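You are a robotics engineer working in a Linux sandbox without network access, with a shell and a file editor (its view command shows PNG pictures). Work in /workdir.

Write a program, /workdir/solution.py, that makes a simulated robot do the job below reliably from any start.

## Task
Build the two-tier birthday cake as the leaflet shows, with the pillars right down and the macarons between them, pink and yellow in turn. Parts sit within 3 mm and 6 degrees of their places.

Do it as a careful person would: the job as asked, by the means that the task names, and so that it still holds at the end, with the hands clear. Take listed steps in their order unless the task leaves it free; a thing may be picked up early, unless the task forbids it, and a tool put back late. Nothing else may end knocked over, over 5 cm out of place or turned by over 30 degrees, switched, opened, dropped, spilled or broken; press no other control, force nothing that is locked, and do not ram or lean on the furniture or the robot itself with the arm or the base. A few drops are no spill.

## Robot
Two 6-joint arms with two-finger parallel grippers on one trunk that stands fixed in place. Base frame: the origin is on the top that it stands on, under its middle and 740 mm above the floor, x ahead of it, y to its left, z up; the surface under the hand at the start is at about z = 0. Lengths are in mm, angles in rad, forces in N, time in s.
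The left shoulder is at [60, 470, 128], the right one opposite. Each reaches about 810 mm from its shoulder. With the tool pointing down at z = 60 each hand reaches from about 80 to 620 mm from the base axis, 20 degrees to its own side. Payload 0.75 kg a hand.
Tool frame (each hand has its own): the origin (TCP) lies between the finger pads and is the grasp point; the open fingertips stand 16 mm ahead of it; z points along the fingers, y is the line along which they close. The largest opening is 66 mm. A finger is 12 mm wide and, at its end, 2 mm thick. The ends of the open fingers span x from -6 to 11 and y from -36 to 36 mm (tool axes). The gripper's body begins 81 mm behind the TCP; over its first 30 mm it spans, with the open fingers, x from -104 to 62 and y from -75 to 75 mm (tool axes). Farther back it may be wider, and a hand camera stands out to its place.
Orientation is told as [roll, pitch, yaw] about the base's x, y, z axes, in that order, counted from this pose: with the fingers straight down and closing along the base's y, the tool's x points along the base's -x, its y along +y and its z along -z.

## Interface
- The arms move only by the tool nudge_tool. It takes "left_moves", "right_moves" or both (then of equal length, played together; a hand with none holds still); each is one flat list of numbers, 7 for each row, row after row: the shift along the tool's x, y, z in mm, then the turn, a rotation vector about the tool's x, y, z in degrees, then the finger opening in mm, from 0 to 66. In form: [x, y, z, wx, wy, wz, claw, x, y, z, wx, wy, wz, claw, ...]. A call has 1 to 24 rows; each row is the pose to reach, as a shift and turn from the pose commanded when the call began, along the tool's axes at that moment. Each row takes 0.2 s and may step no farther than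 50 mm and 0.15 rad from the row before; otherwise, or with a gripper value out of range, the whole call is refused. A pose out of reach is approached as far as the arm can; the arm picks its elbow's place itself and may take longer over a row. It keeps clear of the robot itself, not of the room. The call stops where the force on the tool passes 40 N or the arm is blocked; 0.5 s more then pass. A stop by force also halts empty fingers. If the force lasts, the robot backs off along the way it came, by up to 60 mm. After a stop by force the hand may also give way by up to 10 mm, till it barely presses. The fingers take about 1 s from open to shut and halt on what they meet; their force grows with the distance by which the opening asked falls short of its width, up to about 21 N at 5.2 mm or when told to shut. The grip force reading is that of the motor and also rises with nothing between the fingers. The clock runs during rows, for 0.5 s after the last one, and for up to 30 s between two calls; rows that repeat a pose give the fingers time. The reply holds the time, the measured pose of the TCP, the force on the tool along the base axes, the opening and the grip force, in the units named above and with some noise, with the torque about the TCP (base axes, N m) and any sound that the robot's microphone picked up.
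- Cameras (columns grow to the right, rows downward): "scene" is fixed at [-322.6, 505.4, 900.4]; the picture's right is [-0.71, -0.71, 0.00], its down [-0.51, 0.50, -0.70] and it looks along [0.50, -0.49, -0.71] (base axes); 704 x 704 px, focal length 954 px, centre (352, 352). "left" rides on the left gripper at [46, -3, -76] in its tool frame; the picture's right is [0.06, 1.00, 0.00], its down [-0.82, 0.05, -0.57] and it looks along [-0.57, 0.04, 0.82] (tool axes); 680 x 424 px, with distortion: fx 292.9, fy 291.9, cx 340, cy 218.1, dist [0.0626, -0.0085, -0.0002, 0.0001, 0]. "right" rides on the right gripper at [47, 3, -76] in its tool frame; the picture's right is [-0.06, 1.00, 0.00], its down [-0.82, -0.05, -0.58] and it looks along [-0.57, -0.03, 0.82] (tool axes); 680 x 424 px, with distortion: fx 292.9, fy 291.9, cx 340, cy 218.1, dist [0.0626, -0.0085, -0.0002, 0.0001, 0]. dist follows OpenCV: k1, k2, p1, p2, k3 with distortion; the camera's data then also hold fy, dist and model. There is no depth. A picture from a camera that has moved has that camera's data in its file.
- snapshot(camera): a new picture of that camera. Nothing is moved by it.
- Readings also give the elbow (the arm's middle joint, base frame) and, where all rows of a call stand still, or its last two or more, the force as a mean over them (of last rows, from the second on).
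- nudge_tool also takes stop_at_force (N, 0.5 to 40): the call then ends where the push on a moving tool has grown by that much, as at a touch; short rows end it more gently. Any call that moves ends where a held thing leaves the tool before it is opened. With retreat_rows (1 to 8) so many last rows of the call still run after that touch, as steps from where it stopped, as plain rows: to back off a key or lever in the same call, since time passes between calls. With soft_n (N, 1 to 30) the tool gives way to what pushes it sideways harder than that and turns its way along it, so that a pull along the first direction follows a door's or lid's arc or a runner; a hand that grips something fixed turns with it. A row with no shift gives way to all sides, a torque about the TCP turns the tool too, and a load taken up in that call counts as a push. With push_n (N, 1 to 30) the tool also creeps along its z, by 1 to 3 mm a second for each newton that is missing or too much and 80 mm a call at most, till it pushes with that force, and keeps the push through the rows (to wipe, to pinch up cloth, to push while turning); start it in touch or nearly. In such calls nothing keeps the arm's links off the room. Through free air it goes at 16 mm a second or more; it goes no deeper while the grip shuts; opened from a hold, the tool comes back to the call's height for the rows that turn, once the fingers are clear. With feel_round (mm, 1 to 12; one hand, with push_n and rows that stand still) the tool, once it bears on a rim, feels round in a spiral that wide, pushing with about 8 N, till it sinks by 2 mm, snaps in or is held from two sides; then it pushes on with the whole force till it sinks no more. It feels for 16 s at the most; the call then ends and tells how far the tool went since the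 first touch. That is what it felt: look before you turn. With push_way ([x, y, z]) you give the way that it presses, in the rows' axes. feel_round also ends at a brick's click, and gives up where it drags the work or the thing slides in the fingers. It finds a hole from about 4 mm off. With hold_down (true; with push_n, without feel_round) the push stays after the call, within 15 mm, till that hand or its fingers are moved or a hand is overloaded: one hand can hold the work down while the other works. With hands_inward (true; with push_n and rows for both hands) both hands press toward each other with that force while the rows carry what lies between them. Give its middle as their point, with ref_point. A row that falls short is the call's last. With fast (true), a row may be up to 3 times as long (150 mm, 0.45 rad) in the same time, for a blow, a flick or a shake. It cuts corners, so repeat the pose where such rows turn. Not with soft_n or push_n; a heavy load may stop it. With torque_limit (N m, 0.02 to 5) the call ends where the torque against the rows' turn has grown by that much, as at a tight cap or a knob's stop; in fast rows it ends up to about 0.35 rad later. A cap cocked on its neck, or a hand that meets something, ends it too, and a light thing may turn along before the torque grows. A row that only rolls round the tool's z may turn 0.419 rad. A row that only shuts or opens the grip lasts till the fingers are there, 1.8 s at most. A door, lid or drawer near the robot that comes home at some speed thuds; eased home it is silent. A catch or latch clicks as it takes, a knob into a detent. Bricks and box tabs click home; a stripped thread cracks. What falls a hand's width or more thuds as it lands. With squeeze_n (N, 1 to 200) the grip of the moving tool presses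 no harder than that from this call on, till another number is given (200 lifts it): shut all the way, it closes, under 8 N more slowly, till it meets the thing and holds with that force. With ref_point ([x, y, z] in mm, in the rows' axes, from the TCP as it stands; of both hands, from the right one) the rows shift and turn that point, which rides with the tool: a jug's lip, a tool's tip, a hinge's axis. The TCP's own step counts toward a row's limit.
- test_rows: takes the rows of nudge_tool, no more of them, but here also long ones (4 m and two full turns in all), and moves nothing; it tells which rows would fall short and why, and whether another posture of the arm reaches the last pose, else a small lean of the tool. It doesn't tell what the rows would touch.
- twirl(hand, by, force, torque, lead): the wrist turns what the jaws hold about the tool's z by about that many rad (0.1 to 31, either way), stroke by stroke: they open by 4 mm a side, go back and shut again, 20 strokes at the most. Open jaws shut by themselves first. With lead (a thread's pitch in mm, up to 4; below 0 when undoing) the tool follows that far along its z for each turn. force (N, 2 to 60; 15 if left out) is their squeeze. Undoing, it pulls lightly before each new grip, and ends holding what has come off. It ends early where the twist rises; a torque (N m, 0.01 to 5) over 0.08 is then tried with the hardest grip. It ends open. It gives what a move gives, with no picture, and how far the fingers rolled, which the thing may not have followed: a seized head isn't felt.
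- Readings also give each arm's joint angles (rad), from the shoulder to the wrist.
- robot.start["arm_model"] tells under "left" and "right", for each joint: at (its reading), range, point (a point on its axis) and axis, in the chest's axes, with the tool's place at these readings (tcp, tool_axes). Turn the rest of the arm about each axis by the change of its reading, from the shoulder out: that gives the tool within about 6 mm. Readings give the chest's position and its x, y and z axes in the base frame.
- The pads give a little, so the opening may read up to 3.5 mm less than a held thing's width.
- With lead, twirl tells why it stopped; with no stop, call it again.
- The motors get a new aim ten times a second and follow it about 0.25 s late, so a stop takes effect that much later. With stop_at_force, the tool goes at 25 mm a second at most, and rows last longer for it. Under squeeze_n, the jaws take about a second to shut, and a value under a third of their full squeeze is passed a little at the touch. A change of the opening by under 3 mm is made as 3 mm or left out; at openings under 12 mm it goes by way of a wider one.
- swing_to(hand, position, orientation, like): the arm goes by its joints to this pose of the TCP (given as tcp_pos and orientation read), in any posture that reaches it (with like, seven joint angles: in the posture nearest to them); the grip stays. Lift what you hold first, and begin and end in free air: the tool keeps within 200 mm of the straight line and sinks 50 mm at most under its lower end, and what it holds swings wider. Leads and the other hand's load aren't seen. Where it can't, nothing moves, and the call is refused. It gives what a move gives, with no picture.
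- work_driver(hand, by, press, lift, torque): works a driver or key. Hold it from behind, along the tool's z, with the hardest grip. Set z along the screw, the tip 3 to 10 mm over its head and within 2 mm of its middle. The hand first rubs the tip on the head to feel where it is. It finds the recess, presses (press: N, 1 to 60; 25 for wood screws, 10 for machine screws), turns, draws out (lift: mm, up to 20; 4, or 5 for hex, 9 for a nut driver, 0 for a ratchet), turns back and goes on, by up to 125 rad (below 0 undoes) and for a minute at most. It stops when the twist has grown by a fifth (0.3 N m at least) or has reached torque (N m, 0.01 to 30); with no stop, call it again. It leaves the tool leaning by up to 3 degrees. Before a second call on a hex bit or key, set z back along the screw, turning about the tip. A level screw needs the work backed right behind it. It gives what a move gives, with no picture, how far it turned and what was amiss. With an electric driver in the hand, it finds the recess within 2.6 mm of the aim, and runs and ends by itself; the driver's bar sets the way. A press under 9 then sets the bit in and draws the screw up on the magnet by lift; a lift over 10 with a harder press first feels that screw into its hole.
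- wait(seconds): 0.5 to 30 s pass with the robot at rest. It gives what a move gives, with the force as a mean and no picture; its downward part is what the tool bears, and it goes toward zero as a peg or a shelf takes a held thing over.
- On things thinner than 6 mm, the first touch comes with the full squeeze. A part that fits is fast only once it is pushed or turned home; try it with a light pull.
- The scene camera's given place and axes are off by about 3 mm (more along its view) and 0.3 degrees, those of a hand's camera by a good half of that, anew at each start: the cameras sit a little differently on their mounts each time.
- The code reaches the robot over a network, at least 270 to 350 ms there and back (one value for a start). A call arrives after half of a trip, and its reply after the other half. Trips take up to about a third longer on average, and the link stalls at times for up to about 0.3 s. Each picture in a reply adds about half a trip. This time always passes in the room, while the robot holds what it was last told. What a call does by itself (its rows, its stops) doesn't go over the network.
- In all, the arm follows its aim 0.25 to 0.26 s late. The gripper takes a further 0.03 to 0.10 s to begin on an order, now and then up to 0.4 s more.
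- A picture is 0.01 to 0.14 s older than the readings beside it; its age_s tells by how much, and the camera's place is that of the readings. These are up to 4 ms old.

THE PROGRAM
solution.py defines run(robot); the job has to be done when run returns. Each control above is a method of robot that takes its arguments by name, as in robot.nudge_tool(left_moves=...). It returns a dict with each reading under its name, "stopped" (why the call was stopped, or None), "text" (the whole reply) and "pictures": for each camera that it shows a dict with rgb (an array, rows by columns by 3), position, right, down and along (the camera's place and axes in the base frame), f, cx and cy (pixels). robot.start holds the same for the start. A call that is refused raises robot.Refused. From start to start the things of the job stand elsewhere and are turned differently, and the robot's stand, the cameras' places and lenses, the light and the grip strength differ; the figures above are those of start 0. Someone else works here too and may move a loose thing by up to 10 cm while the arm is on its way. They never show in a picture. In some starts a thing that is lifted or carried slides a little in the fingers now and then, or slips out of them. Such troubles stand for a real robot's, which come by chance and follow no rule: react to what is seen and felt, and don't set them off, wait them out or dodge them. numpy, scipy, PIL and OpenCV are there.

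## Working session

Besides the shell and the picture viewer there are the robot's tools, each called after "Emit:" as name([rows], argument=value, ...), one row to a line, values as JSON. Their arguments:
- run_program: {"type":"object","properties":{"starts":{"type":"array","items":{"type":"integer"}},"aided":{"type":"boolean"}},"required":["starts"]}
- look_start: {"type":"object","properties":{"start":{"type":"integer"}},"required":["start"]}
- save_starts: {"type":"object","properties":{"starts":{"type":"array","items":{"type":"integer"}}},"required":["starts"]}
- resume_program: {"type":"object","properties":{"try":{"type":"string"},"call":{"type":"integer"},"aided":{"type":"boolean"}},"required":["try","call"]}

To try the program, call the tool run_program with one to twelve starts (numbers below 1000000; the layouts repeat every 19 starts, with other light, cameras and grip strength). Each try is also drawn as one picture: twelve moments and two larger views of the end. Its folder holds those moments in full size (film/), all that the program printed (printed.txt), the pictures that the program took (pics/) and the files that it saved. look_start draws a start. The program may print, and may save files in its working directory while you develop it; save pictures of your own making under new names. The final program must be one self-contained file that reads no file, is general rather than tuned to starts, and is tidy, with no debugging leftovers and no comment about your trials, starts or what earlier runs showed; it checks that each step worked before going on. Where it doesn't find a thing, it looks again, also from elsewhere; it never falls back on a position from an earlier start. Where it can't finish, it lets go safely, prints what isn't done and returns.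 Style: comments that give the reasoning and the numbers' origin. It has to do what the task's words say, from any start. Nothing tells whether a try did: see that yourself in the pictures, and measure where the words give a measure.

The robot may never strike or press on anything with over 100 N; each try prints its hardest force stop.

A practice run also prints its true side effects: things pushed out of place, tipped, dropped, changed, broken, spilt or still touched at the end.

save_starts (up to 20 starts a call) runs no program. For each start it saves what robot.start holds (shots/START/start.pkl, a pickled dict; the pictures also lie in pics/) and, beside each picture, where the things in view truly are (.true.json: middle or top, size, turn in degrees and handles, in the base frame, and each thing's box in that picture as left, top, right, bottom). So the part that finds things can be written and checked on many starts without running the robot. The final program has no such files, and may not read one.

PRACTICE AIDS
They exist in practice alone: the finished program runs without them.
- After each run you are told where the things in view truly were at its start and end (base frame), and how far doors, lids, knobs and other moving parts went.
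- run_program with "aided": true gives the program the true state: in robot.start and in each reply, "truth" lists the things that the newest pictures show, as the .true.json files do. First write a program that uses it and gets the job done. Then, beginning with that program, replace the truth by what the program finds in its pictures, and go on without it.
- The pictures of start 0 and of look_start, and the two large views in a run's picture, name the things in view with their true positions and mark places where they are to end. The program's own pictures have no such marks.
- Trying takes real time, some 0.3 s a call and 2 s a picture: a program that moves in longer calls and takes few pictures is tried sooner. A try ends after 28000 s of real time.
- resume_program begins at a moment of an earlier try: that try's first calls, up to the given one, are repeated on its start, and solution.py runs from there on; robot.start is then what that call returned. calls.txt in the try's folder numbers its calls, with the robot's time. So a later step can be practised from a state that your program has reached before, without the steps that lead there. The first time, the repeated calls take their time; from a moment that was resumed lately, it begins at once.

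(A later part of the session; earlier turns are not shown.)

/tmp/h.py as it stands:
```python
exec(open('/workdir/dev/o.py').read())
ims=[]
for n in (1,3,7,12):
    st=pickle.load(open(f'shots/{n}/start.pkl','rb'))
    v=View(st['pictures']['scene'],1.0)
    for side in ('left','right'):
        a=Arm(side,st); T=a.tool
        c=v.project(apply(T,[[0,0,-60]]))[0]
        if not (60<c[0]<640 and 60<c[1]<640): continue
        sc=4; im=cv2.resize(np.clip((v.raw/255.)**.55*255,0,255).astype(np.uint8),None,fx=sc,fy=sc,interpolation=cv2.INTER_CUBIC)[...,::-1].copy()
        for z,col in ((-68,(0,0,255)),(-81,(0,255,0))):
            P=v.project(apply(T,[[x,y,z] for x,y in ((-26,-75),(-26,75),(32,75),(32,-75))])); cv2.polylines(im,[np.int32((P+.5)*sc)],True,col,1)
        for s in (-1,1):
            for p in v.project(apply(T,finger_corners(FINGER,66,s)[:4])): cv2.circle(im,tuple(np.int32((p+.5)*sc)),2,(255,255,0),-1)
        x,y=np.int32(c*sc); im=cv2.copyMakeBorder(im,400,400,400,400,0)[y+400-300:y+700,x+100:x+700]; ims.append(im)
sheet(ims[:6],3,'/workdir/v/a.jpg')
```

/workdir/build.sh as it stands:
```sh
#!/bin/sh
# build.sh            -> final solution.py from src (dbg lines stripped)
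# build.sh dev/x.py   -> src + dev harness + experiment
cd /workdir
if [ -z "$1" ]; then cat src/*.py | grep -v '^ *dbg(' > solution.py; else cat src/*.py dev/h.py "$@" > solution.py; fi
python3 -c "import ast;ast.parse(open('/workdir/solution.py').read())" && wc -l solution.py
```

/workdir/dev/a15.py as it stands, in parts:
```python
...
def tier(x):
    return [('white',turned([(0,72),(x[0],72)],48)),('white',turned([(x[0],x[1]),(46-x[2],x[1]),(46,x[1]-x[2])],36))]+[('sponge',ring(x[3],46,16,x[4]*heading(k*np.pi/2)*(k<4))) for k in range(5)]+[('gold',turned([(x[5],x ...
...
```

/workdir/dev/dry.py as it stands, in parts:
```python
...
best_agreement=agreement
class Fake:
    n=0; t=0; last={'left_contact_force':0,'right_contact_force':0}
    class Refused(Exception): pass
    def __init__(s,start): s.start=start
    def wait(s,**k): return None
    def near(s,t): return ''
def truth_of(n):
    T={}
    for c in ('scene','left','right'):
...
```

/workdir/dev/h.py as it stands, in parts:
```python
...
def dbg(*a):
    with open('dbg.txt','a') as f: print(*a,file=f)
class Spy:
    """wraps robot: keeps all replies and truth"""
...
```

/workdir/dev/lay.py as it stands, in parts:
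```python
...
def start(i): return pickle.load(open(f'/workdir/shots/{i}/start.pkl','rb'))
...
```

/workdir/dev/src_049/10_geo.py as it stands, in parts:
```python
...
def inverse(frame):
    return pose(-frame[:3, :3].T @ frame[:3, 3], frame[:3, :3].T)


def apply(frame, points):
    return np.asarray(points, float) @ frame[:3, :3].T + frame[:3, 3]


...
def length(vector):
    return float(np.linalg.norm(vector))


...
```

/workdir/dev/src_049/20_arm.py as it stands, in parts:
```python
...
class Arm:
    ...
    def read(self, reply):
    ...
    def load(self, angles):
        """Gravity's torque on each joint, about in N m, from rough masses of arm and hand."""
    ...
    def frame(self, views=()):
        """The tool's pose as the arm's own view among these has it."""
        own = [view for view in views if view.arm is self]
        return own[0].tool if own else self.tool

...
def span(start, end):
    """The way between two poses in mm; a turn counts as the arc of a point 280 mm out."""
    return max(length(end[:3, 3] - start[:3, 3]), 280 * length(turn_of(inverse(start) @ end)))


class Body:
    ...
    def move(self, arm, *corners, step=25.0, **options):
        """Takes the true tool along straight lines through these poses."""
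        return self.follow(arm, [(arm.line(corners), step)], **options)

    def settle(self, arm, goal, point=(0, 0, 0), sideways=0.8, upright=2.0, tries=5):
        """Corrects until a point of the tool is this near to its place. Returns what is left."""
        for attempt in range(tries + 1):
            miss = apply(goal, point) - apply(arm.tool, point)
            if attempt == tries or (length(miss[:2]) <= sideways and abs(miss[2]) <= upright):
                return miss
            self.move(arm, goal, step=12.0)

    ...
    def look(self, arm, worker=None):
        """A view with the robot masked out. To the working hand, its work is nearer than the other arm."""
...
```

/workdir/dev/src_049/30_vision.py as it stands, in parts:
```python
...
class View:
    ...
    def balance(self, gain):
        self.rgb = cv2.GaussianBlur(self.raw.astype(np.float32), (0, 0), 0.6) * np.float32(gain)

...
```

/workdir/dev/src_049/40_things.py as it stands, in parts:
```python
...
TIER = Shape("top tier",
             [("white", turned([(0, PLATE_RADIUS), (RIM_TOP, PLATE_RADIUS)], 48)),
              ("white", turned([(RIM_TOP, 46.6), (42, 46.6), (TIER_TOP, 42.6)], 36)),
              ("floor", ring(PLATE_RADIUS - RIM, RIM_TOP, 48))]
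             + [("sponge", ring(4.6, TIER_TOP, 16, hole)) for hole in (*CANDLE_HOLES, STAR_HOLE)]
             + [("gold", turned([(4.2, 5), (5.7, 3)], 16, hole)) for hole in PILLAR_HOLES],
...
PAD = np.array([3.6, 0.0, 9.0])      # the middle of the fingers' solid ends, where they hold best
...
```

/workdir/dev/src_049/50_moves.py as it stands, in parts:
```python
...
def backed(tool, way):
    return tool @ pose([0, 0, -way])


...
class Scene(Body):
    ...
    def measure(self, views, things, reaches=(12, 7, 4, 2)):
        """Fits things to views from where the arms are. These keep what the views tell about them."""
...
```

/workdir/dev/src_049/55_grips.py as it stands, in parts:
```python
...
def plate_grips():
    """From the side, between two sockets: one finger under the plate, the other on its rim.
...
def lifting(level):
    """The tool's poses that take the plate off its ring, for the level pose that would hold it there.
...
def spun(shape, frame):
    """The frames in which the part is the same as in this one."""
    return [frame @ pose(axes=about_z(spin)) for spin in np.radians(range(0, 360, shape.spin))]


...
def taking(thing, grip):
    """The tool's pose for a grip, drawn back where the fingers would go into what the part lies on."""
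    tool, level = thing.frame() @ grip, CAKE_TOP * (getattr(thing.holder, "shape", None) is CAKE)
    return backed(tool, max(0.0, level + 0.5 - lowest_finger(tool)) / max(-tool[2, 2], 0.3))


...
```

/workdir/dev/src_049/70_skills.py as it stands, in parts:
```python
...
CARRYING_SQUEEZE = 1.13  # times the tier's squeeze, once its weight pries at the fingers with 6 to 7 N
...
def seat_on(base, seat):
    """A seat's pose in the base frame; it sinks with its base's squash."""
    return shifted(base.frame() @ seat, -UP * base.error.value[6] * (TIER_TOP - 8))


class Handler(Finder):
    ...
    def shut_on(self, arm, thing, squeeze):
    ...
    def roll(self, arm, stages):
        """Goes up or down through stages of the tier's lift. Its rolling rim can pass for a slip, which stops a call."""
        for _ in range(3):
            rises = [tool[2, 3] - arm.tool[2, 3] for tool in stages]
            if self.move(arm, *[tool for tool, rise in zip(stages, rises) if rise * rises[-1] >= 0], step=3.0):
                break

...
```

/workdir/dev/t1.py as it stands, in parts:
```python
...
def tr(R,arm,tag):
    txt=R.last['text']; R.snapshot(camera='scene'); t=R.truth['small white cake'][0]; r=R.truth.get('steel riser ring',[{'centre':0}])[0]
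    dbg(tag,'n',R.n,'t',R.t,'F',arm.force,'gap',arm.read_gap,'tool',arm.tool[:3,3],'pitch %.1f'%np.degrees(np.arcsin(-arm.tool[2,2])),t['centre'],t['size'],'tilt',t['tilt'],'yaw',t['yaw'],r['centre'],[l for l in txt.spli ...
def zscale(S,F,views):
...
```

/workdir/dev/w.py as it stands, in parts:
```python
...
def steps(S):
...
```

View /workdir/runs/049_start100/film.png

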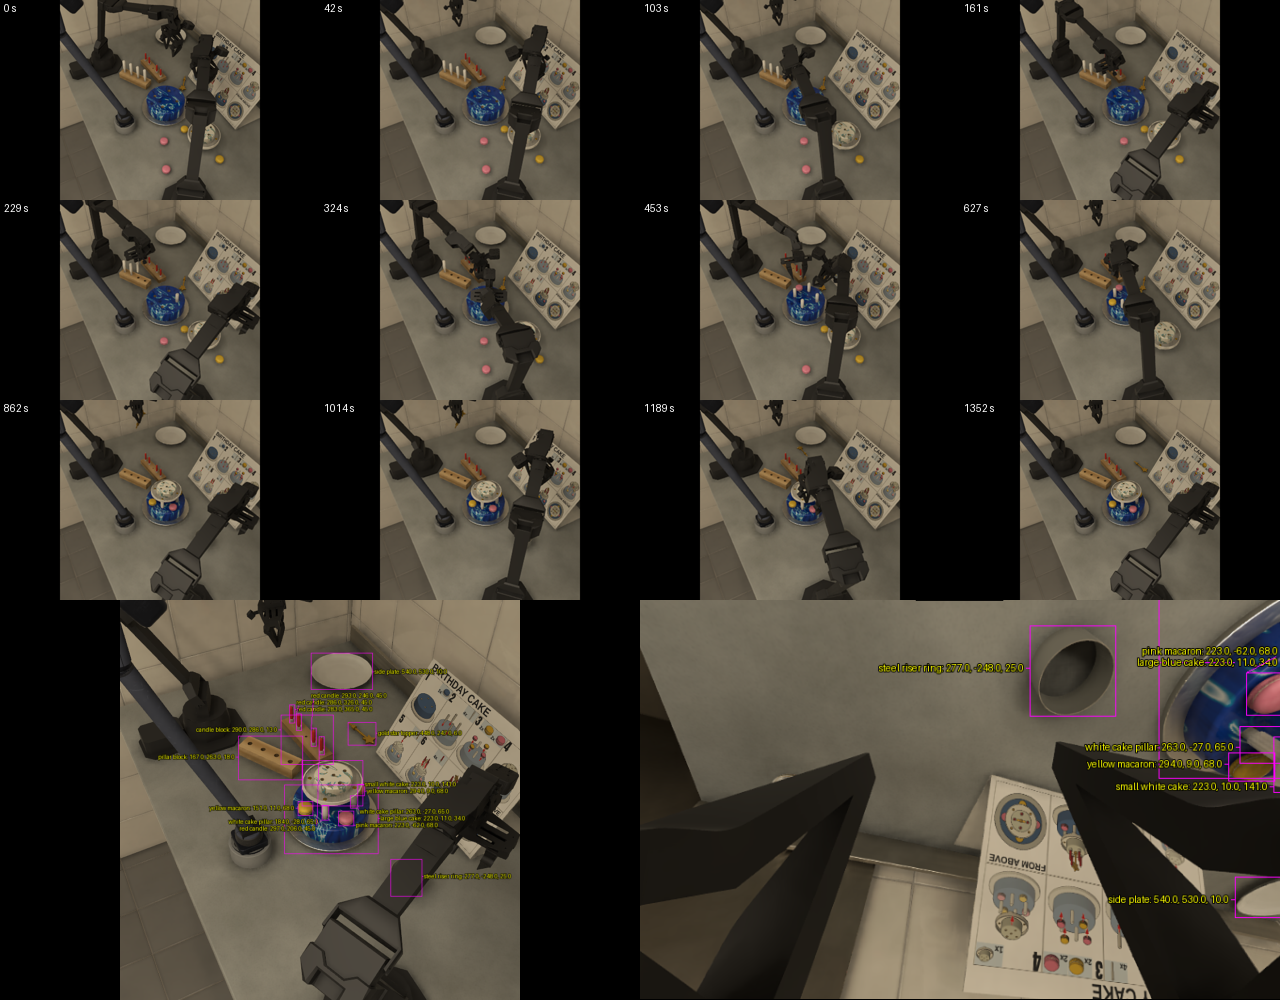

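```bash
cd /workdir; cat dev/e24.py; echo ------; cat dev/e25.py; echo -----; cat src/55_grips.py | sed -n '95,180p'; for s in 95 96 100; do ls runs/049_start$s/st*.pkl | tr '\n' ' ' | sed 's#runs/049_start[0-9]*/##g'; echo; done; sed -n '305,345p' runs/049_start95/calls.txt | tr '\n' ';'
```

```text
PLAN=[(10,5.5)]+[(10,None)]*11; PITCH=0
def run(robot):
    R=Spy(robot); S,views,things,_=load('/workdir/runs/041_start78/rec070.pkl'); S.robot=R; R.n=351
    arm=S.right; tier=S.tier
    take=S.take
    def logged(reply):
        t=R.truth.get('small white cake',[{}])[0]; out=take(reply)
        c=np.array(t.get('centre'))-arm.tool[:3,3]; a=np.radians(t.get('tilt')); f,u=length(c[:2]),c[2]
        dbg('REPLY',R.n,reply['time_s'],'tcp',reply['right_tcp_pos'],'gap',reply['right_opening'],'gf',reply['right_gripper_force'],'tier',t.get('centre'),t.get('tilt'),t.get('yaw'),'rim %.1f %.1f'%(f-72*np.cos(a)-14*np.sin(a),u+72*np.sin(a)-14*np.cos(a)),reply['stopped'])
        return out
    S.take=logged
    try:
        step=S.steps[8]; base=S.cake; seat=step.seat
        frame=nearest(spun(TIER,seat_on(base,seat)),tier.frame()); seat=seat@inverse(seat_on(base,seat))@frame
        goal=shifted(seat_on(base,seat),UP*(TIER.spike+HOVER))@inverse(tier.local)
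        way=level_way(arm.tool,goal)
        S.rest(S.left,priority=False)
        def pitched(tool):
            ahead=unit(tool[:3,2]*[1,1,0]); now=np.arcsin(tool[2,2])
            return pose(tool[:3,3],turn(np.cross(ahead,UP)*(np.radians(PITCH)-now))@tool[:3,:3])
        S.move(arm,way[0],step=4)
        way=[pitched(w) for w in way]
        S.move(arm,way[0],step=4)
        for k,(mm,sq) in enumerate(PLAN):
            dbg('REPLY -- step',mm,sq)
            if sq: S.grip(arm,0,squeeze_n=sq)
            S.move(arm,between(way[0],way[1],0.55*(1-k%2)),step=mm)
            if arm.read_gap>17: break
    except Exception: dbg(traceback.format_exc()); print(traceback.format_exc()[-500:])
------
def run(robot):
    R=Spy(robot); S=Builder(R)
    def state(tag):
        T=R.truth
        dbg('STATE',tag,'tier',[(t['centre'],t['tilt'],t['yaw'],t['size']) for t in T.get('small white cake',[])],'riser',[(t['centre'],t['tilt']) for t in T.get('steel riser ring',[])],'known',S.tier in S.things,'squash %.3f'%S.tier.error.value[6],R.near(S.tier))
    grip=S.grip; last={}
    def noted(arm,opening,**o):
        grip(arm,opening,**o)
        if 'squeeze_n' in o: last['sq']=o['squeeze_n']; last['arm']=arm; dbg('   grip sq %.2f gap %.1f gf %.1f'%(o['squeeze_n'],arm.read_gap,arm.squeeze))
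    S.grip=noted
    plain=R.wait
    try:
        for arm in S.arms: S.anchor(arm)
        for arm in S.arms: S.rest(arm)
        S.get_bearings(); S.steps=S.read_leaflet(); S.step=step=S.steps[8]; state('start')
        for trial in ('plain','sag','early'):
            dbg('TRIAL',trial)
            def wait(**k):
                if trial=='early' and k['seconds']==1.5 and not last.get('raised'):
                    last['raised']=1; sq=last['sq']; S.grip(last['arm'],0,squeeze_n=sq*1.13)
                o=plain(**k)
                if k['seconds']==1.5: dbg('   pause gap',o[last['arm'].side+'_opening'],'gf',o[last['arm'].side+'_gripper_force'])
                return o
            R.wait=wait
            try:
                seat=seat_on(step.base,step.seat); arm=S.pick_tier(seat); S.rest(S.other(arm),priority=False)
                goal=shifted(nearest(spun(TIER,seat),S.tier.frame()),UP*(8+HOVER))@inverse(S.tier.local)
                way=high_way(arm.tool,goal,S.droop)
                if trial=='sag':
                    S.carry(arm,way[0],between(way[0],way[1],0.4)); sq=last['sq']; here=arm.tool
                    flat=pose(here[:3,3],S.lift[-1][:3,:3]); S.move(arm,flat,step=6)
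                    for k in range(14):
                        S.grip(arm,0,squeeze_n=sq*(0.82-0.04*k)); S.move(arm,shifted(flat,[0,15*(k%2),0]),step=10)
                        if arm.read_gap>16.5: break
                    S.grip(arm,0,squeeze_n=sq); state('sagged')
                    S.feel_droop(arm)
                S.carry(arm,*way); S.carry(arm,goal); state('over'); S.put_back(arm)
            except Trouble as t:
                dbg('!!! SETBACK',trial,t)
            S.recover()
            for arm in S.arms:
                if arm.held: S.put_back(arm); S.recover()
            state('after '+trial); dbg(keep(S))
    except Exception: dbg(traceback.format_exc()); print(traceback.format_exc()[-500:])
    dbg('END call',R.n,'t',R.t,keep(S))
-----

def firmness(shape, grip):
    """A part is steered best when it is held low, and seen by the hand's camera at a small lean."""
    lean = np.arctan2(-grip[2, 0], -grip[2, 2])
    if shape in RODS:
        return -1.5 * abs(lean - 0.5) - 0.02 * (apply(grip, PAD)[2] - shape.spike)
    return -2 * abs(lean - 0.1)


def ease(arm, room, stations):
    """How well an arm fits at (tool pose, opening) stations: their least clearance, less its strain.

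    It counts as a strain too if the hand's camera cannot see what is between the fingers at the first of them.
    """
    postures = []
    for tool, _ in stations:
        postures.append(arm.posture(tool))
        if postures[-1] is None or np.abs(postures[-1] - postures[-2:][0]).max() > 1.0:
            return -np.inf
    gap = ENOUGH_GAP
    for angles, (_, opening) in zip(postures, stations):
        gap = min(gap, room.gap(arm_balls(arm, angles, opening)))
        if gap < 1.0:
            return -np.inf
    # Small moves come out coarse near the straight wrist, and with the wrist rolled far round.
    strain = 6 * max(0.0, 0.7 - min(angles[4] for angles in postures)) + 0.5 * abs(postures[0][3]) + 0.2 * abs(postures[0][5])
    strain += 0.35 * max(0.0, 8 - min(arm.own_gap(angles) for angles in postures))
    tool, opening = stations[0]
    between_fingers = apply(tool, PAD + np.outer(np.linspace(-0.4, 0.4, 5), [0, opening, 0]))
    strain += 6 * np.mean(~room.in_sight(apply(tool, arm.camera[:3, 3]), between_fingers))
    # What has gone wrong from one side is rather tried from another, some 20 degrees off at least.
    return gap - strain - 4 * sum(any(span(tool, spot) < 100 for tool, _ in stations) for spot in arm.shunned)


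def taking(thing, grip):
    """The tool's pose for a grip, drawn back where the fingers would go into what the part lies on."""
    tool, level = thing.frame() @ grip, CAKE_TOP * (getattr(thing.holder, "shape", None) is CAKE)
    return backed(tool, max(0.0, level + 0.5 - lowest_finger(tool)) / max(-tool[2, 2], 0.3))


def raised(tool):
    """Fingers that are meant to come near to what a part lies on are judged higher up."""
    return shifted(tool, 7 * UP)


def best_pick(arm, room, thing, grip):
    """The ease and the tool's pose of the best way round to take a part with this grip."""
    shape, choices = thing.shape, []
    for frame in spun(shape, np.eye(4)):
        tool, wide = taking(thing, frame @ grip), shape.width + PLAY
        stations = [(backed(tool, way), wide) for way in np.linspace(0, LOOK_OFF, 5)[1:]]
        if is_lying(thing.frame()):
            if abs(tool[2, 1]) < 0.34 and tool[2, 2] < -0.6:
                choices.append((ease(arm, room, [(raised(tool), wide)] + stations) + 4 * tool[2, 2] ** 2 - 8 * abs(tool[2, 1]) - 4, tool))
        else:
            stations = [(tool if shape.spike else raised(tool), wide), (shifted(tool, UP * (shape.spike + 20)), shape.width)] + stations
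            choices.append((ease(arm, room, stations), tool))
    return best(choices)


def best_setting(arm, room, shape, seat, grip):
    """The ease and the part's pose of the best way round to set it down with this grip."""
    choices = []
    for frame in spun(shape, seat):
        tool, rise, wide = frame @ grip, shape.spike + HOVER, shape.width + PLAY
        stations = [(tool if shape.spike else raised(tool), wide), (shifted(tool, UP * rise), shape.width + 2),
                    (backed(tool, STAND_OFF), wide), (backed(tool, STAND_OFF / 2), wide),
                    (shifted(tool, UP * (rise + 7) / 2), shape.width + 2)]
        choices.append((ease(arm, room, stations), frame))
    return best(choices)


def best_carrying(arm, room, frame, seat):
    """The ease and the grip with which an arm best takes the tier from this pose to its seat."""
    choices = []
    for grip in plate_grips():
        for start in spun(TIER, frame):
            lift, end = lifting(start @ grip), nearest(spun(TIER, seat), start) @ grip
            high, over = high_way(lift[-1], shifted(end, UP * (TIER.spike + HOVER)), MOST_DROOP / 2)
            tools = [backed(lift[0], LOOK_OFF), lift[0], lift[-1], *(between(high, over, k / 4) for k in range(5)),
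                     end, backed(end, OFF_THE_PLATE)]
            score = ease(arm, room, [(tool, OPEN_FOR_PLATE) for tool in tools]) - 4 * abs(grip[1, 2])
            choices.append((score, inverse(frame) @ start @ grip))
    return best(choices)


st051.pkl st083.pkl st117.pkl st151.pkl st183.pkl st211.pkl st240.pkl st269.pkl st297.pkl st307.pkl st347.pkl st405.pkl st445.pkl st473.pkl st497.pkl 
st051.pkl st088.pkl st124.pkl st155.pkl st187.pkl st219.pkl st245.pkl st273.pkl st304.pkl st330.pkl st340.pkl st387.pkl st415.pkl st443.pkl st474.pkl st517.pkl st553.pkl st581.pkl st616.pkl st657.pkl st711.pkl 
st051.pkl st083.pkl st123.pkl st157.pkl st191.pkl st217.pkl st244.pkl st284.pkl st311.pkl st321.pkl st364.pkl st401.pkl st443.pkl st517.pkl st605.pkl st681.pkl 
305 615.6 s snapshot;306 619.5 s nudge_tool;307 619.9 s snapshot;308 623.5 s nudge_tool;309 627.5 s nudge_tool;310 631.9 s nudge_tool;311 633.0 s nudge_tool;312 633.4 s snapshot;313 634.0 s snapshot;314 636.0 s nudge_tool;315 636.4 s snapshot;316 637.0 s snapshot;317 639.5 s nudge_tool;318 641.8 s nudge_tool;319 645.9 s nudge_tool;320 648.3 s wait;321 651.8 s nudge_tool;322 655.1 s nudge_tool;323 657.5 s wait;324 658.7 s nudge_tool;325 659.1 s snapshot;326 659.6 s snapshot;327 664.6 s nudge_tool;328 667.6 s nudge_tool;329 670.6 s nudge_tool;330 673.7 s nudge_tool;331 676.6 s nudge_tool;332 678.9 s nudge_tool;333 682.4 s nudge_tool;334 682.8 s snapshot;335 683.3 s snapshot;336 686.1 s nudge_tool;337 687.3 s nudge_tool;338 687.7 s snapshot;339 688.2 s snapshot;340 691.2 s nudge_tool;341 692.5 s nudge_tool;342 692.8 s snapshot;343 693.3 s snapshot;344 696.0 s nudge_tool;345 697.8 s nudge_tool;
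```

```bash
cd /workdir; sed -n '1,94p' src/55_grips.py; for s in 96 100; do grep -n "wait" runs/049_start$s/calls.txt | head -3; done; grep -h "close rec" runs/049_start95/dbg.txt | sed -n '25,27p';  grep -A12 "PICK tier" runs/049_start95/dbg.txt | grep -v MOVED | cut -c1-200; grep -A12 "PICK tier" runs/049_start96/dbg.txt | grep -v MOVED| cut -c1-200; grep -A12 "PICK tier" runs/049_start100/dbg.txt | grep -v MOVED| cut -c1-200
```

```text
# ------------------------------------------------------------------------------------------------
# Choosing how to hold a part. A grip is the tool's pose in the part's frame.
# ------------------------------------------------------------------------------------------------

HOVER = 14.0          # a part stays this far over its seat's rim while its pose is measured
STAND_OFF = 45.0      # the fingers come in, and go out, along their own line for this way
LOOK_OFF = 100.0      # from this far back they pass over anything that may have been put there
PLAY = 10.0           # how much wider than a part the fingers open next to other things
RIM_IN_HAND = np.array([PAD[0], 0, -2.4])      # 19 mm deep: the upper finger ends 4.6 mm from the cake
OPEN_FOR_PLATE, OFF_THE_PLATE = 27.0, 26.0
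MOST_DROOP = np.radians(12.5)                  # to make up for more, the hand would have to reach into the macarons
ENOUGH_GAP = 10.0     # more clearance than this earns a grip nothing more


def pinch(point, axes):
    return pose(point - axes @ PAD, axes)


def rod_grips(shape):
    """Where the fingers meet nothing but the stretch of the rod that they hold."""
    room = Room([Thing(shape, pose(1000 * UP))])
    grips = [pinch(UP * height, tool_axes(np.radians(spin), np.radians(lean)))
             for height in shape.holds for spin in ((0, 90, 81, 99, 72, 108) if shape is STAR else (0,))
             for lean in (-90, -75, -60, -45, 0, 15, 30, 45, 58, 67, 75, 82, 90, 105)]
    return [grip for grip in grips if room.gap(moved(shifted(grip, 1000 * UP), hand_balls(shape.width + 4))) > 1.2]


def lowest_finger(tool):
    return min(apply(tool, finger_corners(FINGER_ROOM[:1], 20, side))[:, 2].min() for side in (-1, 1))


def macaron_grips():
    """The fingers' ends at the lower shell, 5 mm up, so that they stay off the cake."""
    grips = [pinch(UP * 12, tool_axes(0, np.radians(lean))) for lean in (-20, 0, 15, 30, 42)]
    return [backed(grip, (5 - lowest_finger(grip)) / -grip[2, 2]) for grip in grips]


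def plate_grips():
    """From the side, between two sockets: one finger under the plate, the other on its rim.

    The tier is soft. Pinching the upright rim would bear its weight on a lever of a few mm and crush
    it; this way the lever is the depth of the grip, and the fingers press with about 7 N.
    """
    grips = []
    for way, roll in itertools.product(np.radians((0, -15, 15)), (1, -1)):
        ahead = heading(way)
        axes = np.transpose([roll * np.cross(UP, ahead), roll * UP, ahead])
        grips.append(pose(UP * RIM_TOP / 2 - ahead * (PLATE_RADIUS - RIM / 2) - axes @ RIM_IN_HAND, axes))
    return grips


def lifting(level):
    """The tool's poses that take the plate off its ring, for the level pose that would hold it there.

    Held level, the hand's rail would be in the work top. So it starts dipped, and comes level as it
    rises; the rim rolls 2 mm deeper into the fingers meanwhile. The fingers shut 1.5 mm above the
    rim's middle, so that the lower one meets the plate first and the upper one cannot tip it.
    """
    rim, across = apply(level, RIM_IN_HAND), np.cross(UP, level[:3, 2])
    tools = []
    for rise, dip in ((0, 20), (6, 17), (12, 13), (18, 9), (26, 5), (40, 0)):
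        axes = turn(across * np.radians(dip)) @ level[:3, :3]
        tools.append(pose(rim + UP * (rise + 1.5) - axes @ (RIM_IN_HAND + [0, 0, 1.75]), axes))
    return tools


def high_way(start, goal, droop):
    """The tool's poses over a start and a goal between which the tier is carried.

    It leans back a little, so that it would rather slide into the fingers than out of them. If it
    droops more than the hand can make up for, its far edge needs more height.
    """
    pitch = min(droop, MOST_DROOP) + np.radians(4)
    height = max(start[2, 3], goal[2, 3]) + 25 + 2 * PLATE_RADIUS * max(droop - pitch, 0)
    return [pose([*tool[:2, 3], height], turn(unit(np.cross(tool[:3, 2], UP)) * (pitch - np.arcsin(tool[2, 2]))) @ tool[:3, :3])
            for tool in (start, goal)]


def grips_of(shape):
    return rod_grips(shape) if shape in RODS else plate_grips() if shape is TIER else macaron_grips()


def spun(shape, frame):
    """The frames in which the part is the same as in this one."""
    return [frame @ pose(axes=about_z(spin)) for spin in np.radians(range(0, 360, shape.spin))]


def nearest(frames, frame):
    return max(frames, key=lambda other: np.trace(other[:3, :3].T @ frame[:3, :3]))


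def is_lying(frame):
    return frame[2, 2] < 0.5

281:281 559.1 s wait
353:353 714.9 s wait
356:356 724.1 s wait
334:334 663.7 s wait
336:336 671.7 s wait
419:419 829.4 s wait
      close rec060.pkl
      close rec061.pkl
      close rec067.pkl
PICK tier right 3.4020869461587777 -1.1426505860645053 -0.9999999999999998 call 307 619.5
   strength 18.5 5.094777400118357
      close rec060.pkl
      fit059 top tier 0.82
      close rec061.pkl
      fit060 top tier 0.80
   around [ 0.1  -1.05  1.41] TRUE [299.0, -274.0, 69.0] tilt 0 yaw -106.0 est-true [-0.5 -0.6  4. ]
   held droop 0.0 gap 6.0 gf 12.4
      gauge rec062.pkl 
      hyp SLIPPED 0.63
      fit061 top tier 0.68
      slip [-1.78 -0.84  1.4 ] [ 0.62 -5.52  1.77] gap 6.0
PICK tier right 5.49110521377304 93.43709311720428 1.0 call 340 686.0
   strength 23.3 4.539762335198379
      close rec064.pkl
      fit063 top tier 0.89
      close rec065.pkl
      fit064 top tier 0.89
   around [0.04 0.2  0.19] TRUE [356.0, -193.0, 69.0] tilt 0 yaw -102.0 est-true [5.1 6.9 4. ]
   held droop 5.7 gap 12.3 gf 5.8
      gauge rec066.pkl 
      hyp SLIPPED 0.72
      fit065 top tier 0.61
      slip [ 1.58 -4.43 -0.39] [-4.56 -1.72 -0.31] gap 12.3
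   seen droop 11.2 squash 0.265 TRUE [357.0, -197.0, 99.0] tilt 8 yaw -103.0 est-true [5.4 5.8 0.1]
PICK tier right 5.550279781499743 86.17137581833713 1.0 call 321 633.7
   strength 24.2 4.454545454545455
      close rec062.pkl
      fit061 top tier 0.87
      close rec063.pkl
      fit062 top tier 0.85
   around [-0.89 -0.73  0.49] TRUE [277.0, -246.0, 69.0] tilt 0 yaw -93.0 est-true [-2.8 -0.7  4. ]
   held droop 0.0 gap 7.6 gf 6.2
      gauge rec064.pkl 
      hyp SLIPPED 0.45
      fit063 top tier 0.57
      slip [ 3.02 -7.93  1.3 ] [8.3  0.14 0.05] gap 7.6
```

```bash
cd /workdir; for s in 96 100; do grep -n "" runs/049_start$s/calls.txt | sed -n '/^3[2-5][0-9]:/p' | cut -d: -f2 | tr '\n' ';'; echo; done
cat > dev/e26.py <<'E'
CASES={637.0:('049_start95',61,316)}
exec(open('/workdir/dev/cases.py').read())
def run(robot):
    R=Spy(robot); d,rec,call=min(CASES.items(),key=lambda c:abs(c[0]-robot.start['time_s']))[1]
    S,views,things,_=load('/workdir/runs/%s/rec%03d.pkl'%(d,rec)); S.robot=R; R.n=call
    arm=S.right; tier=S.tier
    for v in views: v.balance(v.arm.gain)
    take=S.take
    def logged(reply):
        t=R.truth.get('small white cake',[{}])[0]; out=take(reply)
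        c=np.array(t.get('centre'))-arm.tool[:3,3]
        dbg('REPLY',R.n,reply['time_s'],'tcp',arm.tool[:3,3],'pitch %.1f'%np.degrees(np.arcsin(arm.tool[2,2])),'gap',reply['right_opening'],'gf',reply['right_gripper_force'],'tier',t.get('centre'),t.get('tilt'),t.get('yaw'),t.get('size'),'rel %.1f %.1f'%(length(c[:2]),c[2]),reply['stopped'])
        return out
    S.take=logged
    try:
        step=S.steps[8]; seat=seat_on(step.base,step.seat)
        here=inverse(tier.frame())@arm.tool
        grip=min((inverse(tier.frame())@s@g for g in plate_grips() for s in spun(TIER,tier.frame())),key=lambda g:span(backed(lifting(tier.frame()@g)[0],30),arm.tool))
        squeeze=float(re.search(r'strength \S+ (\S+)',open('/workdir/runs/%s/dbg.txt'%d).read())[1])
        g0=inverse(tier.frame())@lifting(tier.frame()@grip)[0]
        S.measure(views,things)
        tool=taking(tier,g0); S.move(arm,tool,step=8.0); dbg('around',S.settle(arm,tool,PAD,sideways=1.2,upright=1.5,tries=6),R.near(tier))
        S.lift=lift=lifting(tier.frame()@grip)
        variant(S,R,arm,tier,lift,squeeze)
        S.look(S.left); S.look(arm)
    except Exception: dbg(traceback.format_exc()); print(traceback.format_exc()[-500:])
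def variant(S,R,arm,tier,lift,squeeze):
    S.shut_on(arm,tier,squeeze)
    for stages in (lift[1:3],lift[3:]):
        S.roll(arm,stages); S.take(R.wait(seconds=1.5))
    firmer=min(CARRYING_SQUEEZE*squeeze,arm.squeeze-0.7); dbg('firmer',firmer,squeeze)
    if firmer>squeeze: S.grip(arm,0,squeeze_n=float(firmer))
E
```

```text
320 649.1 s nudge_tool;321 649.5 s snapshot;322 650.1 s snapshot;323 652.4 s nudge_tool;324 653.5 s nudge_tool;325 654.0 s snapshot;326 654.7 s snapshot;327 656.7 s nudge_tool;328 658.8 s nudge_tool;329 659.2 s snapshot;330 659.8 s snapshot;331 664.0 s nudge_tool;332 667.3 s nudge_tool;333 667.6 s snapshot;334 673.8 s nudge_tool;335 674.2 s snapshot;336 677.6 s nudge_tool;337 681.9 s nudge_tool;338 682.2 s snapshot;339 686.0 s nudge_tool;340 686.4 s snapshot;341 689.8 s nudge_tool;342 694.5 s nudge_tool;343 698.9 s nudge_tool;344 699.9 s nudge_tool;345 700.3 s snapshot;346 700.9 s snapshot;347 703.1 s nudge_tool;348 703.5 s snapshot;349 704.1 s snapshot;350 706.6 s nudge_tool;351 708.7 s nudge_tool;352 712.4 s nudge_tool;353 714.9 s wait;354 718.4 s nudge_tool;355 721.7 s nudge_tool;356 724.1 s wait;357 725.2 s nudge_tool;358 725.6 s snapshot;359 726.2 s snapshot;
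320 633.7 s nudge_tool;321 634.1 s snapshot;322 637.3 s nudge_tool;323 642.5 s nudge_tool;324 647.2 s nudge_tool;325 648.4 s nudge_tool;326 648.8 s snapshot;327 649.3 s snapshot;328 651.5 s nudge_tool;329 651.8 s snapshot;330 652.4 s snapshot;331 654.9 s nudge_tool;332 657.7 s nudge_tool;333 661.3 s nudge_tool;334 663.7 s wait;335 669.4 s nudge_tool;336 671.7 s wait;337 672.8 s nudge_tool;338 673.1 s snapshot;339 673.7 s snapshot;340 680.1 s nudge_tool;341 682.4 s nudge_tool;342 684.7 s nudge_tool;343 687.3 s nudge_tool;344 690.0 s nudge_tool;345 692.7 s nudge_tool;346 695.4 s nudge_tool;347 697.9 s nudge_tool;348 701.7 s nudge_tool;349 702.0 s snapshot;350 702.6 s snapshot;351 706.4 s nudge_tool;352 707.5 s nudge_tool;353 708.6 s nudge_tool;354 709.6 s nudge_tool;355 710.0 s snapshot;356 710.5 s snapshot;357 714.4 s nudge_tool;358 715.5 s nudge_tool;359 715.8 s snapshot;
```

```bash
cd /workdir; python3 - <<'E'
s=open('dev/e26.py').read()
s=s.replace("CASES={637.0:('049_start95',61,316)}\nexec(open('/workdir/dev/cases.py').read())","CASES={95:('049_start95',61,316),96:('049_start96',65,349),100:('049_start100',63,330)}")
s=s.replace("min(CASES.items(),key=lambda c:abs(c[0]-robot.start['time_s']))[1]","CASES[int(re.search(r'start(\\d+)',os.getcwd())[1])]")
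open('dev/e26.py','w').write(s)
E
ls runs | tail -22 | tr '\n' ' '; ./build.sh dev/e26.py
```

```text
047_start93 047_start94 048_start59 048_start62 048_start76 048_start78 048_start83 048_start86 048_start88 048_start94 049_start100 049_start101 049_start102 049_start103 049_start104 049_start105 049_start106 049_start95 049_start96 049_start97 049_start98 049_start99 2326 solution.py
```

Emit:
resume_program(try="049_start95", call=316, aided=true)

```text
start 95: the program ran to its end; ended at 661 s after 11 calls; force stops 0; side effects: tc upper is still touched; picture: runs/050_start95/film.png
truly, at the start (base frame, mm): large blue cake middle [265.0, -46.0, 35.0], turned -90.0 degrees; white cake pillar middle [96.0, 230.0, 59.0], turned -125.0 degrees; white cake pillar middle [70.0, 193.0, 59.0], turned -125.0 degrees; white cake pillar middle [44.0, 156.0, 59.0], turned -125.0 degrees; pink macaron middle [67.0, -107.0, 11.0], turned -16.0 degrees; yellow macaron middle [204.0, -205.0, 11.0], turned -86.0 degrees; pink macaron middle [261.0, -478.0, 11.0], turned -76.0 degrees; yellow macaron middle [214.0, -386.0, 11.0], turned 76.0 degrees; small white cake middle [299.0, -274.0, 69.0], turned -106.0 degrees; red candle middle [327.0, 275.0, 45.0], turned -64.0 degrees; red candle middle [345.0, 239.0, 45.0], turned -64.0 degrees; red candle middle [380.0, 167.0, 45.0], turned -64.0 degrees; red candle middle [398.0, 131.0, 45.0], turned -64.0 degrees; gold star topper middle [211.0, 407.0, 6.0], turned 178.0 degrees; steel riser ring middle [299.0, -274.0, 25.0], turned -106.0 degrees; cake leaflet middle [552.0, -142.0, 133.0], turned -93.0 degrees
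truly, at the end (base frame, mm): large blue cake middle [265.0, -46.0, 35.0], turned -90.0 degrees; white cake pillar middle [304.0, -86.0, 67.0], turned -45.0 degrees; white cake pillar middle [225.0, -86.0, 67.0], turned -62.0 degrees; white cake pillar middle [304.0, -6.0, 67.0], turned -45.0 degrees; white cake pillar middle [225.0, -7.0, 67.0], turned -30.0 degrees; pink macaron middle [265.0, -118.0, 81.0], turned -106.0 degrees; yellow macaron middle [336.0, -47.0, 81.0], turned 94.0 degrees; pink macaron middle [266.0, 26.0, 81.0], turned -77.0 degrees; yellow macaron middle [194.0, -46.0, 81.0], turned -179.0 degrees; small white cake middle [299.0, -270.0, 101.0], turned -106.0 degrees; red candle middle [327.0, 275.0, 45.0], turned -64.0 degrees; red candle middle [345.0, 239.0, 45.0], turned -64.0 degrees; red candle middle [380.0, 167.0, 45.0], turned -64.0 degrees; red candle middle [398.0, 131.0, 45.0], turned -64.0 degrees; gold star topper middle [211.0, 407.0, 6.0], turned 178.0 degrees; steel riser ring middle [299.0, -273.0, 25.0], turned -106.0 degrees
```

```bash
cd /workdir; grep -v MOVED runs/050_start95/dbg.txt | cut -c1-220; cat runs/050_start95/calls.txt | tail -13 | tr '\n' ';'
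```

```text
   ~~TEXT <function Spy.__getattr__.<locals>.g at 0x7f40af6e5e40> taken
      fit001 top tier 0.80
   ~~TEXT 316 right joints allow a turn about the tool's z of: [1.745, -2.443]
REPLY 317 639.5 tcp [ 228.86 -268.07   58.4 ] pitch -19.9 gap 26.9 gf 0.0 tier [299.0, -274.0, 69.0] 0 -106.0 [144.0, 144.0, 54.0] rel 70.4 10.6 None
   ~~TEXT 317 right joints allow a turn about the tool's z of: [1.745, -2.443]
REPLY 318 640.6 tcp [ 229.67 -269.96   57.99] pitch -20.0 gap 26.9 gf 0.1 tier [299.0, -274.0, 69.0] 0 -106.0 [144.0, 144.0, 54.0] rel 69.4 11.0 None
around [-0.7   0.27  1.03] TRUE [299.0, -274.0, 69.0] tilt 0 yaw -106.0 est-true [-0.5 -0.6  4. ]
   ~~TEXT 318 right joints allow a turn about the tool's z of: [1.745, -2.443]
REPLY 319 643.2 tcp [ 229.81 -270.69   58.3 ] pitch -20.2 gap 10.6 gf 3.0 tier [298.0, -274.0, 70.0] 1 -106.0 [144.0, 144.0, 54.0] rel 68.3 11.7 None
REPLY 320 647.0 tcp [ 228.48 -270.02   69.53] pitch -13.6 gap 10.3 gf 4.1 tier [298.0, -272.0, 73.0] 6 -106.0 [144.0, 144.0, 54.0] rel 69.5 3.5 None
REPLY 321 649.3 tcp [ 228.37 -269.72   69.63] pitch -13.5 gap 10.1 gf 3.7 tier [298.0, -272.0, 73.0] 6 -106.0 [144.0, 144.0, 54.0] rel 69.7 3.4 None
REPLY 322 652.8 tcp [ 229.16 -269.59   79.64] pitch -6.7 gap 12.5 gf 7.3 tier [300.0, -272.0, 76.0] 12 -105.0 [144.0, 144.0, 54.0] rel 70.9 -3.6 None
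REPLY 323 656.1 tcp [ 228.18 -268.47   97.16] pitch -0.5 gap 12.5 gf 7.2 tier [299.0, -271.0, 101.0] 6 -106.0 [144.0, 144.0, 54.0] rel 70.9 3.8 None
REPLY 324 658.6 tcp [ 228.17 -268.18   97.27] pitch -0.5 gap 12.5 gf 6.6 tier [299.0, -271.0, 101.0] 6 -106.0 [144.0, 144.0, 54.0] rel 70.9 3.7 None
firmer 5.757098462133743 5.094777400118357
REPLY 325 659.7 tcp [ 228.17 -267.98   97.27] pitch -0.5 gap 12.5 gf 7.7 tier [299.0, -270.0, 101.0] 6 -106.0 [144.0, 144.0, 54.0] rel 70.9 3.7 None
   ~~TEXT 325 taken
   ~~TEXT 326 taken
315 636.4 s snapshot;316 637.0 s snapshot;317 639.5 s nudge_tool;318 640.6 s nudge_tool;319 643.2 s nudge_tool;320 647.0 s nudge_tool;321 649.3 s wait;322 652.8 s nudge_tool;323 656.1 s nudge_tool;324 658.6 s wait;325 659.7 s nudge_tool;326 660.1 s snapshot;327 660.7 s snapshot;
```

```bash
cd /workdir; python3 - <<'E'
s=open('dev/e26.py').read()
s=s.replace("""        tool=taking(tier,g0); S.move(arm,tool,step=8.0); dbg('around',S.settle(arm,tool,PAD,sideways=1.2,upright=1.5,tries=6),R.near(tier))
        S.lift=lift=lifting(tier.frame()@grip)
""","""        class Fake:
            n=0
            def nudge_tool(s,**k): return robot.start
        S.robot=Fake()
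        tool=taking(tier,g0); S.move(arm,tool,step=8.0); dbg('around',apply(tool,PAD)-apply(arm.tool,PAD),R.near(tier))
        S.lift=lift=lifting(tier.frame()@grip)
        S.shut_on(arm,tier,squeeze); S.robot=R; R.n+=2
""").replace("""lift,squeeze):
    S.shut_on(arm,tier,squeeze)
""","""lift,squeeze):
""")
open('dev/e27.py','w').write(s)
E
./build.sh dev/e27.py
```

```text
2330 solution.py
```

Emit:
resume_program(try="049_start100", call=332, aided=true)

```text
start 100: the program ran to its end; ended at 673 s after 6 calls; force stops 0; side effects: tc upper broken; tc upper is still touched; picture: runs/051_start100/film.png
truly, at the start (base frame, mm): large blue cake middle [223.0, 12.0, 35.0], turned -90.0 degrees; white cake pillar middle [133.0, 321.0, 59.0], turned -60.0 degrees; white cake pillar middle [156.0, 282.0, 59.0], turned -60.0 degrees; white cake pillar middle [179.0, 243.0, 59.0], turned -60.0 degrees; white cake pillar middle [202.0, 204.0, 59.0], turned -60.0 degrees; pink macaron middle [119.0, -168.0, 11.0], turned -81.0 degrees; yellow macaron middle [236.0, -153.0, 11.0], turned 92.0 degrees; pink macaron middle [61.0, -297.0, 11.0], turned -10.0 degrees; yellow macaron middle [289.0, -360.0, 11.0], turned -66.0 degrees; small white cake middle [277.0, -246.0, 69.0], turned -93.0 degrees; red candle middle [283.0, 365.0, 45.0], turned -85.0 degrees; red candle middle [286.0, 326.0, 45.0], turned -85.0 degrees; red candle middle [293.0, 246.0, 45.0], turned -85.0 degrees; red candle middle [297.0, 206.0, 45.0], turned -85.0 degrees; gold star topper middle [393.0, 118.0, 6.0], turned -39.0 degrees; cake leaflet middle [544.0, -50.0, 133.0], turned -89.0 degrees
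truly, at the end (base frame, mm): large blue cake middle [223.0, 12.0, 35.0], turned -90.0 degrees; white cake pillar middle [183.0, 51.0, 67.0], turned 105.0 degrees; white cake pillar middle [262.0, 52.0, 67.0], turned 180.0 degrees; white cake pillar middle [183.0, -28.0, 67.0], turned 106.0 degrees; white cake pillar middle [263.0, -28.0, 67.0], turned 165.0 degrees; pink macaron middle [223.0, -60.0, 81.0], turned 125.0 degrees; yellow macaron middle [295.0, 11.0, 81.0], turned 114.0 degrees; small white cake middle [277.0, -254.0, 125.0], turned -93.0 degrees; red candle middle [283.0, 365.0, 45.0], turned -85.0 degrees; red candle middle [286.0, 326.0, 45.0], turned -85.0 degrees; red candle middle [293.0, 246.0, 45.0], turned -85.0 degrees; gold star topper middle [393.0, 118.0, 6.0], turned -39.0 degrees; steel riser ring middle [276.0, -247.0, 25.0], turned -93.0 degrees; cake leaflet middle [544.0, -50.0, 133.0], turned -89.0 degrees; lid middle [590.0, -550.0, 93.0], turned -102.0 degrees; honey jar middle [590.0, -550.0, 48.0], turned -102.0 degrees
```

Emit:
resume_program(try="049_start95", call=318, aided=true)

```text
start 95: the program ran to its end; ended at 659 s after 7 calls; force stops 0; side effects: tc upper broken; tc upper is still touched; picture: runs/052_start95/film.png
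truly, at the start (base frame, mm): large blue cake middle [265.0, -46.0, 35.0], turned -90.0 degrees; white cake pillar middle [96.0, 230.0, 59.0], turned -125.0 degrees; white cake pillar middle [70.0, 193.0, 59.0], turned -125.0 degrees; white cake pillar middle [44.0, 156.0, 59.0], turned -125.0 degrees; pink macaron middle [67.0, -107.0, 11.0], turned -16.0 degrees; yellow macaron middle [204.0, -205.0, 11.0], turned -86.0 degrees; pink macaron middle [261.0, -478.0, 11.0], turned -76.0 degrees; yellow macaron middle [214.0, -386.0, 11.0], turned 76.0 degrees; small white cake middle [299.0, -274.0, 69.0], turned -106.0 degrees; red candle middle [327.0, 275.0, 45.0], turned -64.0 degrees; red candle middle [345.0, 239.0, 45.0], turned -64.0 degrees; red candle middle [380.0, 167.0, 45.0], turned -64.0 degrees; red candle middle [398.0, 131.0, 45.0], turned -64.0 degrees; gold star topper middle [211.0, 407.0, 6.0], turned 178.0 degrees; steel riser ring middle [299.0, -274.0, 25.0], turned -106.0 degrees; cake leaflet middle [552.0, -142.0, 133.0], turned -93.0 degrees
truly, at the end (base frame, mm): large blue cake middle [265.0, -46.0, 35.0], turned -90.0 degrees; white cake pillar middle [304.0, -86.0, 67.0], turned -45.0 degrees; white cake pillar middle [225.0, -86.0, 67.0], turned -62.0 degrees; white cake pillar middle [304.0, -6.0, 67.0], turned -45.0 degrees; white cake pillar middle [225.0, -7.0, 67.0], turned -30.0 degrees; pink macaron middle [265.0, -118.0, 81.0], turned -106.0 degrees; yellow macaron middle [336.0, -47.0, 81.0], turned 94.0 degrees; pink macaron middle [266.0, 26.0, 81.0], turned -77.0 degrees; yellow macaron middle [194.0, -46.0, 81.0], turned -179.0 degrees; small white cake middle [296.0, -271.0, 109.0], turned -104.0 degrees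; red candle middle [327.0, 275.0, 45.0], turned -64.0 degrees; red candle middle [345.0, 239.0, 45.0], turned -64.0 degrees; red candle middle [380.0, 167.0, 45.0], turned -64.0 degrees; red candle middle [398.0, 131.0, 45.0], turned -64.0 degrees; gold star topper middle [211.0, 407.0, 6.0], turned 178.0 degrees; steel riser ring middle [299.0, -273.0, 25.0], turned -106.0 degrees
```

Emit:
resume_program(try="049_start96", call=351, aided=true)

```text
start 96: the program ran to its end; ended at 727 s after 8 calls; force stops 0; side effects: tc upper broken; tc upper is still touched; picture: runs/053_start96/film.png
truly, at the start (base frame, mm): large blue cake middle [299.0, 59.0, 35.0], turned -92.0 degrees; white cake pillar middle [221.0, 380.0, 59.0], turned -100.0 degrees; white cake pillar middle [213.0, 336.0, 59.0], turned -100.0 degrees; white cake pillar middle [205.0, 291.0, 59.0], turned -100.0 degrees; white cake pillar middle [197.0, 247.0, 59.0], turned -100.0 degrees; pink macaron middle [351.0, -106.0, 11.0], turned -82.0 degrees; yellow macaron middle [178.0, -178.0, 11.0], turned -75.0 degrees; pink macaron middle [144.0, -273.0, 11.0], turned -129.0 degrees; yellow macaron middle [207.0, -266.0, 11.0], turned -84.0 degrees; small white cake middle [356.0, -193.0, 69.0], turned -102.0 degrees; red candle middle [337.0, 411.0, 45.0], turned -69.0 degrees; red candle middle [352.0, 373.0, 45.0], turned -69.0 degrees; red candle middle [380.0, 298.0, 45.0], turned -69.0 degrees; red candle middle [394.0, 261.0, 45.0], turned -69.0 degrees; gold star topper middle [440.0, 256.0, 6.0], turned -166.0 degrees; candle block middle [366.0, 336.0, 13.0], turned -69.0 degrees
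truly, at the end (base frame, mm): large blue cake middle [299.0, 59.0, 35.0], turned -92.0 degrees; white cake pillar middle [337.0, 18.0, 67.0], turned -77.0 degrees; white cake pillar middle [258.0, 20.0, 67.0], turned -62.0 degrees; white cake pillar middle [261.0, 100.0, 67.0], turned -107.0 degrees; pink macaron middle [297.0, -12.0, 81.0], turned 39.0 degrees; yellow macaron middle [371.0, 57.0, 81.0], turned 175.0 degrees; pink macaron middle [301.0, 130.0, 81.0], turned 77.0 degrees; yellow macaron middle [227.0, 62.0, 81.0], turned 168.0 degrees; small white cake middle [357.0, -199.0, 112.0], turned -103.0 degrees; red candle middle [337.0, 411.0, 45.0], turned -69.0 degrees; red candle middle [352.0, 373.0, 45.0], turned -69.0 degrees; red candle middle [380.0, 298.0, 45.0], turned -69.0 degrees; red candle middle [394.0, 261.0, 45.0], turned -69.0 degrees; gold star topper middle [440.0, 256.0, 6.0], turned -166.0 degrees; steel riser ring middle [357.0, -194.0, 25.0], turned -102.0 degrees; cake leaflet middle [625.0, -21.0, 133.0], turned -98.0 degrees
```

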